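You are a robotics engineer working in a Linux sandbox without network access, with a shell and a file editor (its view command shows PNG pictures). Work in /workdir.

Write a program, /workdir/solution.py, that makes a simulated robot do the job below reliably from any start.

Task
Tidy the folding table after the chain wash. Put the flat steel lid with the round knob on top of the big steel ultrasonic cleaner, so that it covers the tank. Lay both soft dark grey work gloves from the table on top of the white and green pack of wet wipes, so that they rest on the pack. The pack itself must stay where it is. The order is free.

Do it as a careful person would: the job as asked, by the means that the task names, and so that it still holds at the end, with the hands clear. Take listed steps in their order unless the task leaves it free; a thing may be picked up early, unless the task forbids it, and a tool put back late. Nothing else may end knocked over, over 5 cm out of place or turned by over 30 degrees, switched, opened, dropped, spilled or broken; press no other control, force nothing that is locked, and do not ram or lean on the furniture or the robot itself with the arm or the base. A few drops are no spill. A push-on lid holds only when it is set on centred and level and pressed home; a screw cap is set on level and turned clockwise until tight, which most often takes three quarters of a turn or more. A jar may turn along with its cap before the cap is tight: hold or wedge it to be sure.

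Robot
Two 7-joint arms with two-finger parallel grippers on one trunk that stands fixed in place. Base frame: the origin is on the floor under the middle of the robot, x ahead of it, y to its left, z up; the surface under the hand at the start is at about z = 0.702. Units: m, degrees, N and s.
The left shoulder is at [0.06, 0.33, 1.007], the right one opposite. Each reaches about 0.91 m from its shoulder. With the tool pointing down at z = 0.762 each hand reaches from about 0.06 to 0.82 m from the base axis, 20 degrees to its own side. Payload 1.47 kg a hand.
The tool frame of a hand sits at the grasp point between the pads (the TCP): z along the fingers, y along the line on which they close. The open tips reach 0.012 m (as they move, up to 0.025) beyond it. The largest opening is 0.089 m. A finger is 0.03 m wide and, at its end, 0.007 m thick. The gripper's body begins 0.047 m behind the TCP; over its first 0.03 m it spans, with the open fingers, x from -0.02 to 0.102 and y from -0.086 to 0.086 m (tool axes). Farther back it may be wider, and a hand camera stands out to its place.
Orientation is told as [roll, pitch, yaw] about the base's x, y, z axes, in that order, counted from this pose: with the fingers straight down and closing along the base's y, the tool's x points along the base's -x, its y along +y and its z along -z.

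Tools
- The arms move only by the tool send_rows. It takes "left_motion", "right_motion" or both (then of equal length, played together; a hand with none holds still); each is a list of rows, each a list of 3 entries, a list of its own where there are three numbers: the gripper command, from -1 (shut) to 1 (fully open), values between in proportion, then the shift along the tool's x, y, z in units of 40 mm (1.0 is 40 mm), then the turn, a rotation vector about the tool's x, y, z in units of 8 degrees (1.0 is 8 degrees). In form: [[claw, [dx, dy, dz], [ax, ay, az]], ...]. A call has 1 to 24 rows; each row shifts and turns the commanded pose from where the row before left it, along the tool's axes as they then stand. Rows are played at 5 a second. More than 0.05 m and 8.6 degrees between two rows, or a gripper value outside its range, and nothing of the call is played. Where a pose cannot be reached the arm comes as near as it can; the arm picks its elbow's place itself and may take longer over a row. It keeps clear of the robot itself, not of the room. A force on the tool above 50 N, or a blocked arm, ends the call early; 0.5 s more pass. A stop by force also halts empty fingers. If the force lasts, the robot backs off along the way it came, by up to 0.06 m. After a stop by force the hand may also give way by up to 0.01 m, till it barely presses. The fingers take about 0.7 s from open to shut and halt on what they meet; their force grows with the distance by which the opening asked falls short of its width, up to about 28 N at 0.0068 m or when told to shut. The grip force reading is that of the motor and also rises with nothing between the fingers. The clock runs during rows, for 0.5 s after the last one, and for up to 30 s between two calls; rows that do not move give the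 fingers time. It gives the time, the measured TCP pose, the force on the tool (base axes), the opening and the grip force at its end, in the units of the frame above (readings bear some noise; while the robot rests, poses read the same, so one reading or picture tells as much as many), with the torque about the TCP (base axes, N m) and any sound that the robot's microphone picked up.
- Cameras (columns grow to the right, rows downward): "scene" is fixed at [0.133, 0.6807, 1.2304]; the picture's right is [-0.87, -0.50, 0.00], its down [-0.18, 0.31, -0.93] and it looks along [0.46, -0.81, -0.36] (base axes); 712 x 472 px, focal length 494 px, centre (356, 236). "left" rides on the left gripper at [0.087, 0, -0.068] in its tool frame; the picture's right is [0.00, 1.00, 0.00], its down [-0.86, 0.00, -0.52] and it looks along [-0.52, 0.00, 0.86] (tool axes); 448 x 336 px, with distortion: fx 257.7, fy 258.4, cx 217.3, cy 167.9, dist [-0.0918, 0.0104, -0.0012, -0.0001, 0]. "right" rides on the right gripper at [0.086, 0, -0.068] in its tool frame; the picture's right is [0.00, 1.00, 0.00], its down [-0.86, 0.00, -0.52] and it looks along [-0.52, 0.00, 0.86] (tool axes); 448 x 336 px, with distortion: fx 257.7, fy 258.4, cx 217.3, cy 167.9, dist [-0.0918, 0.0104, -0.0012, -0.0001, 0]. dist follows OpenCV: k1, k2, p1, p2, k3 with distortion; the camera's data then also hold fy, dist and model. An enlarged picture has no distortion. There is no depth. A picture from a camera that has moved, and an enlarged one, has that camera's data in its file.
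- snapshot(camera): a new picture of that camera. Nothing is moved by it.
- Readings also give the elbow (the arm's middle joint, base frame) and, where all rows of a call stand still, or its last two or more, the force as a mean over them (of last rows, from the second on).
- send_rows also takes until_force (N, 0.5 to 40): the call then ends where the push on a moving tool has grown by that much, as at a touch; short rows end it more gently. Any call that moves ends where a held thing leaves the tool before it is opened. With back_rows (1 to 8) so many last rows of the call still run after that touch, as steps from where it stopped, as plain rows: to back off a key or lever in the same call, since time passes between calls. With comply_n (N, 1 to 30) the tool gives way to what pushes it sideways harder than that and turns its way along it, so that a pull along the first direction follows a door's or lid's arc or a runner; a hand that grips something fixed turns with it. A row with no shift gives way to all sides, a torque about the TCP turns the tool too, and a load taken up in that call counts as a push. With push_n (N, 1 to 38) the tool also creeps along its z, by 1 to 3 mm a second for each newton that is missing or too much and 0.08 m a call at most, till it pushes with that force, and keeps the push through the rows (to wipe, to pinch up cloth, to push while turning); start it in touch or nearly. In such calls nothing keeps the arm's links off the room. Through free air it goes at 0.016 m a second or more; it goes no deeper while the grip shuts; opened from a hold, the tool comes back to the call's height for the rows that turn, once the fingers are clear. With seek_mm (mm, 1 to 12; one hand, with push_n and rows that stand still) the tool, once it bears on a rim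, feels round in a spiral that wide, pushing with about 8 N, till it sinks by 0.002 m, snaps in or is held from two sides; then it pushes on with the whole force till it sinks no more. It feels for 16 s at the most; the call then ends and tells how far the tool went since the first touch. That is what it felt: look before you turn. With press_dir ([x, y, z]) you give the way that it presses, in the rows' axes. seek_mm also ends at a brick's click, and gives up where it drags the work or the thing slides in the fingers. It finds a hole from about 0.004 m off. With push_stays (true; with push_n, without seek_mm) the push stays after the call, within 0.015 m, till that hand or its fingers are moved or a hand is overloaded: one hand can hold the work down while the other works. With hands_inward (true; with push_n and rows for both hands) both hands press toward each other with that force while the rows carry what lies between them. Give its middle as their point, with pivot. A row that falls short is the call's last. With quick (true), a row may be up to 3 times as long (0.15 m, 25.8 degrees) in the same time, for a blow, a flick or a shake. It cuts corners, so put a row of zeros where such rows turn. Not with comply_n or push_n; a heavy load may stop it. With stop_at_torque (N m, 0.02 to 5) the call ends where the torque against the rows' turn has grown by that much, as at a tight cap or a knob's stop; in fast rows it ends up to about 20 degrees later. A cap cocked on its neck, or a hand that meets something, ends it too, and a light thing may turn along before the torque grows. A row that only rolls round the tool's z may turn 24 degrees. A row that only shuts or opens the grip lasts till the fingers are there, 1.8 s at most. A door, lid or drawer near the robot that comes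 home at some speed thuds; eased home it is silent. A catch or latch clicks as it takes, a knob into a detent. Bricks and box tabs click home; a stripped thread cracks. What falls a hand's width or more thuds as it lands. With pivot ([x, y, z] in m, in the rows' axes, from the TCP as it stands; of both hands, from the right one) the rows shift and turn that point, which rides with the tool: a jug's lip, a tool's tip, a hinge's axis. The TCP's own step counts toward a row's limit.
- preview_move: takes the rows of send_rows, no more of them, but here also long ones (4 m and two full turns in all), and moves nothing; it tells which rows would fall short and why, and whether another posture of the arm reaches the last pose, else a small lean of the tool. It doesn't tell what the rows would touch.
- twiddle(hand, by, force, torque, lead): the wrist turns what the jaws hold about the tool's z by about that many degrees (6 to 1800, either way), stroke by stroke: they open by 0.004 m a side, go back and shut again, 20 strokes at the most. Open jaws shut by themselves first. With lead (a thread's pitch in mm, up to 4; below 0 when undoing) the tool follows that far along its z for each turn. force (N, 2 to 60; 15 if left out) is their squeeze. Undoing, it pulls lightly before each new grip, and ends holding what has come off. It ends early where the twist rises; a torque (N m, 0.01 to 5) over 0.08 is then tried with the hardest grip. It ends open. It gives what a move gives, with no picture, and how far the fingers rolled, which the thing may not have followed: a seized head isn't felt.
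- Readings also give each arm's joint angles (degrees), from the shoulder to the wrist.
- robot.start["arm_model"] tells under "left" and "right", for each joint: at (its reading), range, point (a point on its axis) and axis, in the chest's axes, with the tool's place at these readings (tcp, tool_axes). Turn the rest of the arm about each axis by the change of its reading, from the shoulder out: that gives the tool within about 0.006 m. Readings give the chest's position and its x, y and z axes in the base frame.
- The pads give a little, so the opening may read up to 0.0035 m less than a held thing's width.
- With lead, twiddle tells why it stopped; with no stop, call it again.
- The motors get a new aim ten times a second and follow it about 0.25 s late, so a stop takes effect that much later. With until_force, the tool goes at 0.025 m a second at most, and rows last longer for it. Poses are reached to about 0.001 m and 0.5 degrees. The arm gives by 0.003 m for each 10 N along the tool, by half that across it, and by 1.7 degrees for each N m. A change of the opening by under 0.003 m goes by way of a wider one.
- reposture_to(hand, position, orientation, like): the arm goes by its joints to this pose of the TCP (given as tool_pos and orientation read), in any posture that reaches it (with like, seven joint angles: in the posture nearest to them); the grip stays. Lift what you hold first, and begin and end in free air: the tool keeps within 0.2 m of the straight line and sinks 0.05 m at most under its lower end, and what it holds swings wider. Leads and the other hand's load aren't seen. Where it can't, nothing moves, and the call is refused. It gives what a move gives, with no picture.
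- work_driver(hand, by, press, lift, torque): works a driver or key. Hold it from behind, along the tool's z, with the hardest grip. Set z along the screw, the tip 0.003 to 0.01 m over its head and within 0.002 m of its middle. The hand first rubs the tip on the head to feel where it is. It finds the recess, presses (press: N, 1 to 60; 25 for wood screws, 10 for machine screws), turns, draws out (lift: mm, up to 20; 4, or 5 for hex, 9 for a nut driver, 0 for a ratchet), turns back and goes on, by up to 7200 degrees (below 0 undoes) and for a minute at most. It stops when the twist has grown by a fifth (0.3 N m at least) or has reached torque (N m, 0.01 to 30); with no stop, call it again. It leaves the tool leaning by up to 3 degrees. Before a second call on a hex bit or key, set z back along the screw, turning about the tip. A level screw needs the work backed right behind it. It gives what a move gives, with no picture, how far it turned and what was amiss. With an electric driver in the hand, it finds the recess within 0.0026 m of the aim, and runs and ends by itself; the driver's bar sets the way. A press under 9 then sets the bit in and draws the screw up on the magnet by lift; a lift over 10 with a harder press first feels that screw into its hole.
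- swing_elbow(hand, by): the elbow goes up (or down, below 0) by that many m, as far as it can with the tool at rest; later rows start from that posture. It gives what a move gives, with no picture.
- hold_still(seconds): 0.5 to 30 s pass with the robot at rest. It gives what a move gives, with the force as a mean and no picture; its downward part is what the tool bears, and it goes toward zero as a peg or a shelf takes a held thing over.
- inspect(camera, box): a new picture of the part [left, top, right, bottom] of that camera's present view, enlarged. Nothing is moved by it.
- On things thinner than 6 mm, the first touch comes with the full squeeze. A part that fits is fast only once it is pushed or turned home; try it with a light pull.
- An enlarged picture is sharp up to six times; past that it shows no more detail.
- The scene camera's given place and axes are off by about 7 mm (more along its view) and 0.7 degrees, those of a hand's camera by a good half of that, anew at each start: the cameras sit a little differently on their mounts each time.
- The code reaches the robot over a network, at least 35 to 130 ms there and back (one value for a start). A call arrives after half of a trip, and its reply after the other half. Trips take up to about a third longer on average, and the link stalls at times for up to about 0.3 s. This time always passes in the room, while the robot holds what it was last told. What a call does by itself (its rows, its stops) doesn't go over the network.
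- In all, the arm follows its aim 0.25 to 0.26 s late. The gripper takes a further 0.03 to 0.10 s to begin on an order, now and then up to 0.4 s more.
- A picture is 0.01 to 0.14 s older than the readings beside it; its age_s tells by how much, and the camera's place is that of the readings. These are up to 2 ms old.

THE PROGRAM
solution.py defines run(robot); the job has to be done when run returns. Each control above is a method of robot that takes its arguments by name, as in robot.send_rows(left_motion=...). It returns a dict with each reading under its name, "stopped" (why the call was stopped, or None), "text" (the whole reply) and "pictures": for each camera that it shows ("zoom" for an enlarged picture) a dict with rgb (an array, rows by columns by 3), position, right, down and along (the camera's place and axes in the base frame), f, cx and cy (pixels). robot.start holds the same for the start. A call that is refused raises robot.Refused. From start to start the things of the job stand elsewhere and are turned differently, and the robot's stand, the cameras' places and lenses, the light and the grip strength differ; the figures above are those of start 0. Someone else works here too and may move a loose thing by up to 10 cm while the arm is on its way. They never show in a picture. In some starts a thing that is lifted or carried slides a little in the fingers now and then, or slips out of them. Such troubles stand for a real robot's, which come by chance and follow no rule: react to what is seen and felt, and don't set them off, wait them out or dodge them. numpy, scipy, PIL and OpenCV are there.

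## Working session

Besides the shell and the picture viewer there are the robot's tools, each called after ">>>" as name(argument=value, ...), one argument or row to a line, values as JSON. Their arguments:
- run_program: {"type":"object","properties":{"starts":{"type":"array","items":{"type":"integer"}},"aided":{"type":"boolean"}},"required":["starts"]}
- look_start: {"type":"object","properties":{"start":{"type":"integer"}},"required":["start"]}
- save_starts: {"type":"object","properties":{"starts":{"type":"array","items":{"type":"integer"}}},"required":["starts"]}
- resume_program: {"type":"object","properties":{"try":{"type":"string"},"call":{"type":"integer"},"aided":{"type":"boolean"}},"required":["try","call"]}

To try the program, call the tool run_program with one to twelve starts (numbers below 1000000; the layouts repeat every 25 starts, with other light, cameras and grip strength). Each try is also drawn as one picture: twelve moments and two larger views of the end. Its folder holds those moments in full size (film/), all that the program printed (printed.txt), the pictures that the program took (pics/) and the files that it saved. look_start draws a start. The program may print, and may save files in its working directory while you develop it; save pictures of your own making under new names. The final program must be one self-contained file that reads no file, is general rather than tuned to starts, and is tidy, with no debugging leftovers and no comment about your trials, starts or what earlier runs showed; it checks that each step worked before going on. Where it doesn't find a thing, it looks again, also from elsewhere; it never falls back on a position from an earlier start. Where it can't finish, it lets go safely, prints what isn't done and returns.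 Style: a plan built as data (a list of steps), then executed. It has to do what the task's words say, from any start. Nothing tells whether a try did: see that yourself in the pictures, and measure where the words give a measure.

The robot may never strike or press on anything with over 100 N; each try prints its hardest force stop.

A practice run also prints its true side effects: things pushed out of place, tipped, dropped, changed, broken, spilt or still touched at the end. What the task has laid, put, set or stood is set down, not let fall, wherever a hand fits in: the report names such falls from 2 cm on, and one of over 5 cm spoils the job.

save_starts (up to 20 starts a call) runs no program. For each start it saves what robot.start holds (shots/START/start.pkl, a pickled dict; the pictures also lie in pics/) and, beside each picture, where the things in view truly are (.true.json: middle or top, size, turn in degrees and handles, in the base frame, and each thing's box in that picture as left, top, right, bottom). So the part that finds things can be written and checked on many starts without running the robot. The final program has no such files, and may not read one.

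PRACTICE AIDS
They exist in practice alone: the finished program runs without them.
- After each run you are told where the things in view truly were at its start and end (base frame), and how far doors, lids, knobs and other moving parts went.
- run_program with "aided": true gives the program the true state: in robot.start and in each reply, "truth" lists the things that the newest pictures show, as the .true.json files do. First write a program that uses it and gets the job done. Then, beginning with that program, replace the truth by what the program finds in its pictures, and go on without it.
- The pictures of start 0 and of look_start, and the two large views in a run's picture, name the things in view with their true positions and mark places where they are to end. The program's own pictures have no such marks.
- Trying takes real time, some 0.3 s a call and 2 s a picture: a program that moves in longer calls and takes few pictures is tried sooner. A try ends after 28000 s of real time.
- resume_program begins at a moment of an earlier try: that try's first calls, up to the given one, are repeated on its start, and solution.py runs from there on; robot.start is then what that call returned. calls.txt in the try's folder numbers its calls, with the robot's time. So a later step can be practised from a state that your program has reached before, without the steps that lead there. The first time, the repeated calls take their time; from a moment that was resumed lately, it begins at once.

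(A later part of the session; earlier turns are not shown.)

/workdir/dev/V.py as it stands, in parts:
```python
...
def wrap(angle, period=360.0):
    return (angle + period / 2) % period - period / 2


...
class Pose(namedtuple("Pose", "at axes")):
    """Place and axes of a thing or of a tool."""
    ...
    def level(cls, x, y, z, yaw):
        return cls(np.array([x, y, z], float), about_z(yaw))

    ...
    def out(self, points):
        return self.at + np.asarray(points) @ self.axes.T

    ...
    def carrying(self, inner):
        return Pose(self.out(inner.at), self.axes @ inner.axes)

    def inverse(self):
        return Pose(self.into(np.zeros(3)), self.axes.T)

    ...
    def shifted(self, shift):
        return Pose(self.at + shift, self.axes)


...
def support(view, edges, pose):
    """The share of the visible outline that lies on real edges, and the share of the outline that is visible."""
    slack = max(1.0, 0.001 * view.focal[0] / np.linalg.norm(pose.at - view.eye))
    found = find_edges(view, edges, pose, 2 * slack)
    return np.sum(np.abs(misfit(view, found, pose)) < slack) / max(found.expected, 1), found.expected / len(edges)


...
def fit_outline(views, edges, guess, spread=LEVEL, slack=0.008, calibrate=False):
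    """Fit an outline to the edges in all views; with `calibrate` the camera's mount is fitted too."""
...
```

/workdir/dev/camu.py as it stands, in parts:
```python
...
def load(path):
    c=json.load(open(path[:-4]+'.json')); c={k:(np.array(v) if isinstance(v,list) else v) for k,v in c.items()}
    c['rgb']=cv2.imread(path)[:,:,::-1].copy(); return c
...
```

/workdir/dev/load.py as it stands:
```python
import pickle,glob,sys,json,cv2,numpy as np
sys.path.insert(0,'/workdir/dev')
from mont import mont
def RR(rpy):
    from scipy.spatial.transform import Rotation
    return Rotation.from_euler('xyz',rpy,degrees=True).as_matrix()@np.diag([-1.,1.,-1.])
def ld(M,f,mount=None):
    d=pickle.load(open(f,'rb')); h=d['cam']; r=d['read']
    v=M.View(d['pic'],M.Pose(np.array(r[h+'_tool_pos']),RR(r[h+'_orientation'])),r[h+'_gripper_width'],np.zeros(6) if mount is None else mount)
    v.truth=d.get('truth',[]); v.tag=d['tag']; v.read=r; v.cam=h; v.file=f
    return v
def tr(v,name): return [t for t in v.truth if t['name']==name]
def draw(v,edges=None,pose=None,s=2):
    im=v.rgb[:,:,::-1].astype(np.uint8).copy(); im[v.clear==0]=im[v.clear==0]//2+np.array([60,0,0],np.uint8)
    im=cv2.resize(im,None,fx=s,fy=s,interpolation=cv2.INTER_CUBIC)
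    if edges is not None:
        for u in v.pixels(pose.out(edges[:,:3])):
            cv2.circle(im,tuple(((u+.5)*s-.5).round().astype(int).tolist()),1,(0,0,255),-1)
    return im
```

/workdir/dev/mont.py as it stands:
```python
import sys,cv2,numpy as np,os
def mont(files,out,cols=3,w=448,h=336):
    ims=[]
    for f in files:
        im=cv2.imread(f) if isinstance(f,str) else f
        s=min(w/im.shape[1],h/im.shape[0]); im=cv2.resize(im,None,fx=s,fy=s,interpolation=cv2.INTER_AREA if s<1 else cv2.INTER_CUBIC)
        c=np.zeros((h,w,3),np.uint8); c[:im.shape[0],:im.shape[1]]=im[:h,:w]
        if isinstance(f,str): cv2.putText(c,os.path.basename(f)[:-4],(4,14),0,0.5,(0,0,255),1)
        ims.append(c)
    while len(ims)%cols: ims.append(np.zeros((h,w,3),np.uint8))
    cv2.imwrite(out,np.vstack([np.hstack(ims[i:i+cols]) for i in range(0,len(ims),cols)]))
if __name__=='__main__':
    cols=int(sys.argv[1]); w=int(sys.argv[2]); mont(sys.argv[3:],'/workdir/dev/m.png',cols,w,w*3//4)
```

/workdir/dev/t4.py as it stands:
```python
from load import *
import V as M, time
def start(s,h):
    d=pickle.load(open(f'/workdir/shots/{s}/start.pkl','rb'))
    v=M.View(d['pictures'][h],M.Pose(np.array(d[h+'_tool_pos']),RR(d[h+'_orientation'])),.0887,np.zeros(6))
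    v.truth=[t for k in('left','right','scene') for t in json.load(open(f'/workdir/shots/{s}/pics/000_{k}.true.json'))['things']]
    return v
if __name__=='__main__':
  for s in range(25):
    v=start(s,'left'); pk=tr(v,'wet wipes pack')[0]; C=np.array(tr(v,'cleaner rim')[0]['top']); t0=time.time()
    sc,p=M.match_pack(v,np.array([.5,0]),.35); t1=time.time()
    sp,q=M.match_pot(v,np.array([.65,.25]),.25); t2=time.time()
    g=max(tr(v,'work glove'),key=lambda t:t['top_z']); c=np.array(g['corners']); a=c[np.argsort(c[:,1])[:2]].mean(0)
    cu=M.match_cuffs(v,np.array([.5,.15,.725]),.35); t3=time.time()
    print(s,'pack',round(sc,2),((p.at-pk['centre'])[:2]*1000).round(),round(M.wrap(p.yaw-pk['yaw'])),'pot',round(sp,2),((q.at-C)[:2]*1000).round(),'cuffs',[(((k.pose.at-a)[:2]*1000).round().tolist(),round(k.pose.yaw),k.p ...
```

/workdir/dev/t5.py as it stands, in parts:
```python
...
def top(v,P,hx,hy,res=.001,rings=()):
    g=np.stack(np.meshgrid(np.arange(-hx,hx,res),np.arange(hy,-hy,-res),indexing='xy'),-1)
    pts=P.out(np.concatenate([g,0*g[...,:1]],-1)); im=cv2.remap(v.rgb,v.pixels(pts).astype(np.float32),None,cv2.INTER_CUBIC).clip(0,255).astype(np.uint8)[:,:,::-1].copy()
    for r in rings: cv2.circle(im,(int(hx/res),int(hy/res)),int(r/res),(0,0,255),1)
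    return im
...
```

View /workdir/dev/m.png

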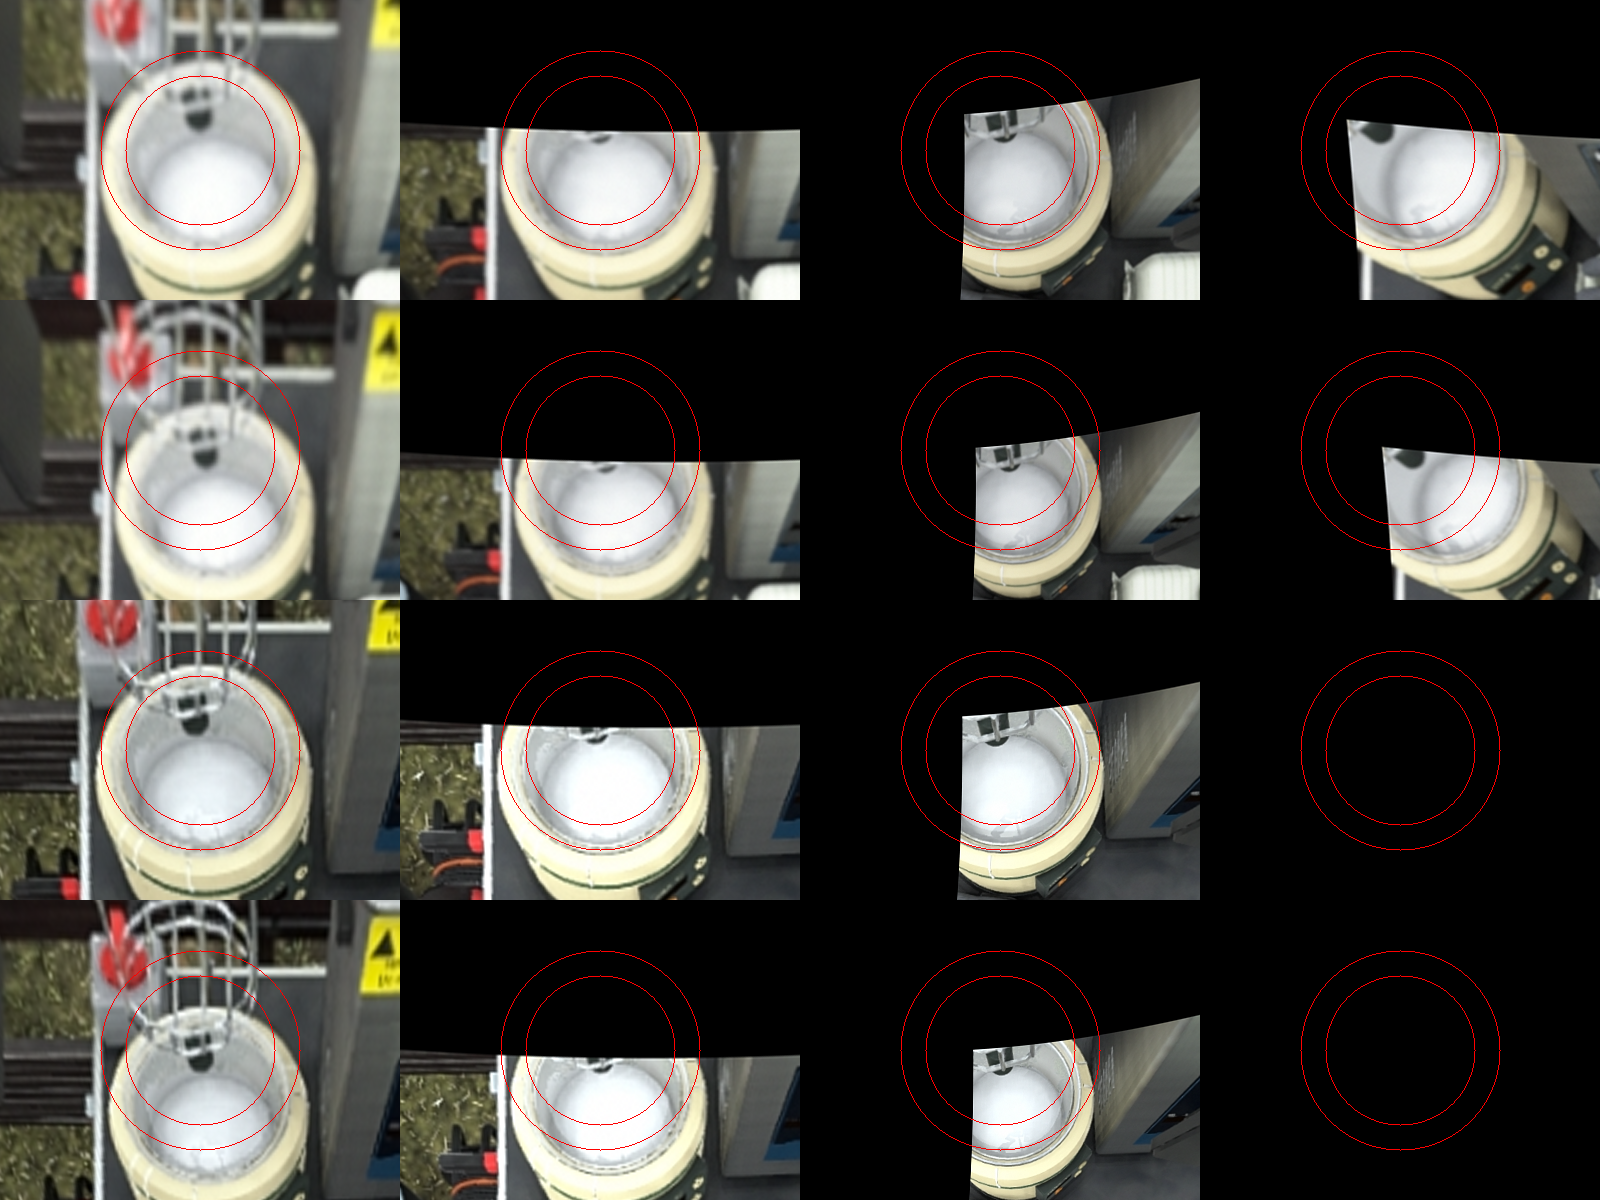

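```bash
cd /workdir/dev && cat > t6.py <<'E'
from load import *
import V as M, time
MT=pickle.load(open('mounts.pkl','rb'))
HELD=np.array([.002,.002,.002,.04,.04,.04])
def err(q,t):
    c=q.out([0,0,.0048]); return ((c-t['centre'])*1000).round(1), round(M.wrap(q.yaw-t['yaw']-90,180),1), round(np.degrees(np.arccos(q.axes[2,2])),1),t['tilt']
ims=[]
for s in (1,2,3,4):
    vs=[ld(M,f,MT[s]) for f in sorted(glob.glob(f'/workdir/runs/009_start{s}/v*_lid*.pkl'))]
    held=None
    for v in vs:
        t=tr(v,'steel lid'); tool=M.Pose(np.array(v.read['right_tool_pos']),RR(v.read['right_orientation']))
        if not t: continue
        t=t[0]
        if v.tag=='lidnear': q=M.Pose.level(*t['centre'][:2],M.LID_Z,t['yaw']+90)
        if v.tag in('lidhover','lidheld'):
            q,_=M.fit_outline([v],M.LID_EDGES,q,spread=np.array([.003,.003,.0005,.002,.002,.05])); held=tool.inverse().carrying(q)
        elif v.tag in('lidlift','lidcarry','lidabove','liddown'):
            q,_=M.fit_outline([v],M.LID_EDGES,tool.carrying(held),spread=HELD); held=tool.inverse().carrying(q)
        else: continue
        print(s,v.tag,*err(q,t),np.round(M.support(v,M.LID_EDGES,q),2))
        if v.tag=='lidabove': ims.append(draw(v,M.LID_EDGES,q))
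mont(ims,'m.png',3,560,420)
E
python t6.py
```

```text
1 lidhover [-0.  -0.2  0.1] -0.5 0.0 0 [0.92 0.58]
1 lidheld [38.   0.3  0.5] -0.6 0.0 0 [0.9  0.32]
1 lidlift [ 38.3  -2.  120.8] -0.4 0.7 0 [0.08 0.32]
2 lidhover [ 0.1 -0.   0.1] 0.2 0.0 0 [1.   0.59]
2 lidheld [-2.4  0.8  0.3] 0.5 0.0 0 [0.99 0.33]
2 lidlift [-3.3  0.6 -0. ] 0.5 0.5 0 [1.   0.33]
2 lidcarry [-0.3 -3.5  0.7] 1.0 1.4 1 [1.   0.33]
2 lidabove [-0.6 -3.4  0.6] 0.4 1.1 1 [1.   0.33]
2 liddown [-0.4 -3.7  1. ] 0.4 2.2 1 [0.99 0.33]
3 lidhover [ 0.3 -0.2  0.2] -0.7 0.0 0 [1.   0.58]
3 lidheld [-0.7 -0.3  0.5] -0.4 0.0 0 [1.  0.3]
3 lidlift [-1.1 -0.2  0.6] 0.1 0.2 0 [1.  0.3]
3 lidcarry [-0.4 -1.3  0.8] -0.2 0.7 0 [1.  0.3]
3 lidabove [-0.5 -1.   1. ] -0.1 0.9 0 [1.  0.3]
3 liddown [-0.  -0.8  0.3] -0.1 0.5 0 [1.  0.3]
4 lidhover [ 0.  -0.3  0. ] -0.6 0.0 0 [1.   0.61]
4 lidheld [-1.7 -0.7  0.2] -0.6 0.0 0 [0.88 0.43]
4 lidlift [-1.7 -0.2 -0.8] -0.1 1.0 0 [0.93 0.43]
4 lidcarry [ 0.1 -0.3  0.6] 0.3 0.9 0 [1.   0.43]
4 lidabove [ 0.  -0.2  0.6] 0.3 0.9 0 [1.   0.43]
4 liddown [ 0.1 -0.2  0.6] 0.1 2.9 3 [1.   0.41]
```

View /workdir/dev/m.png

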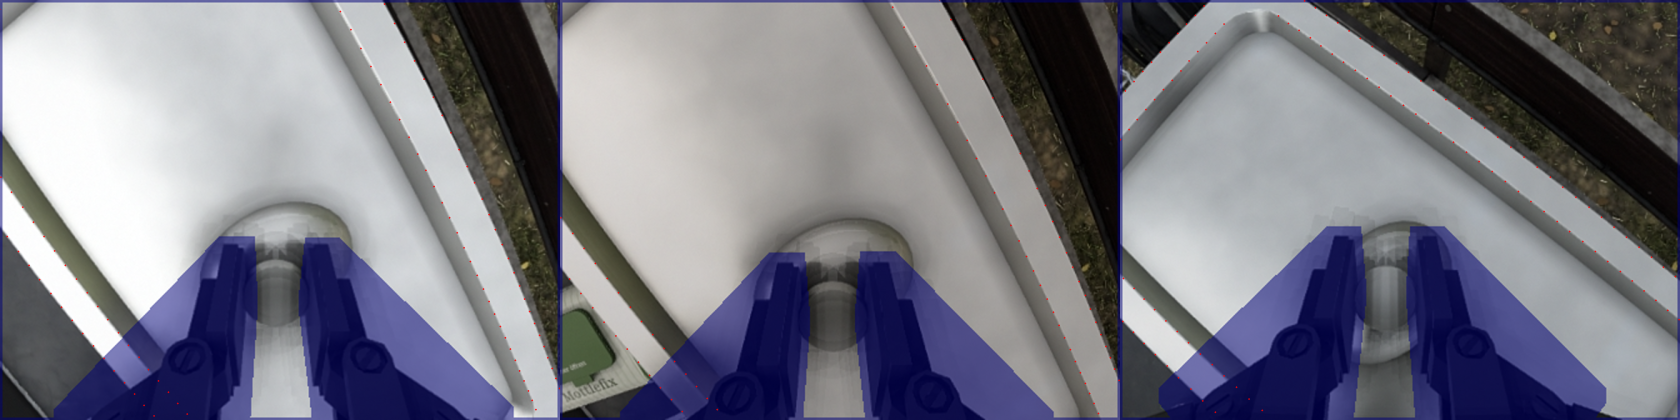

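```bash
cd /workdir/dev && cat > t7.py <<'E'
from load import *
import V as M, time
from t5 import top
MT=pickle.load(open('mounts.pkl','rb'))
ims=[]
for s in (2,3,4):
    vs=[ld(M,f,MT[s]) for f in sorted(glob.glob(f'/workdir/runs/009_start{s}/v*_lid*.pkl'))]
    for v in vs:
        if v.tag not in('lid0','lidnear','lidhover','lidheld'): continue
        t=tr(v,'steel lid')[0]
        q=M.Pose.level(*t['centre'][:2],M.LID_Z,t['yaw']+90)
        if v.tag!='lidheld': q,_=M.fit_outline([v],M.LID_EDGES,q)
        im=top(v,q.shifted([0,0,-.008]),.05,.0375,.00025)
        for a in np.arange(0,360,15): cv2.circle(im,(int(200+.023/.00025*np.cos(np.radians(a))),int(150+.03/.00025*np.sin(np.radians(a)))),1,(0,0,255),-1)
        ims.append(im)
mont(ims,'m.png',4,400,300)
E
python t7.py
```

```text
(no output)
```

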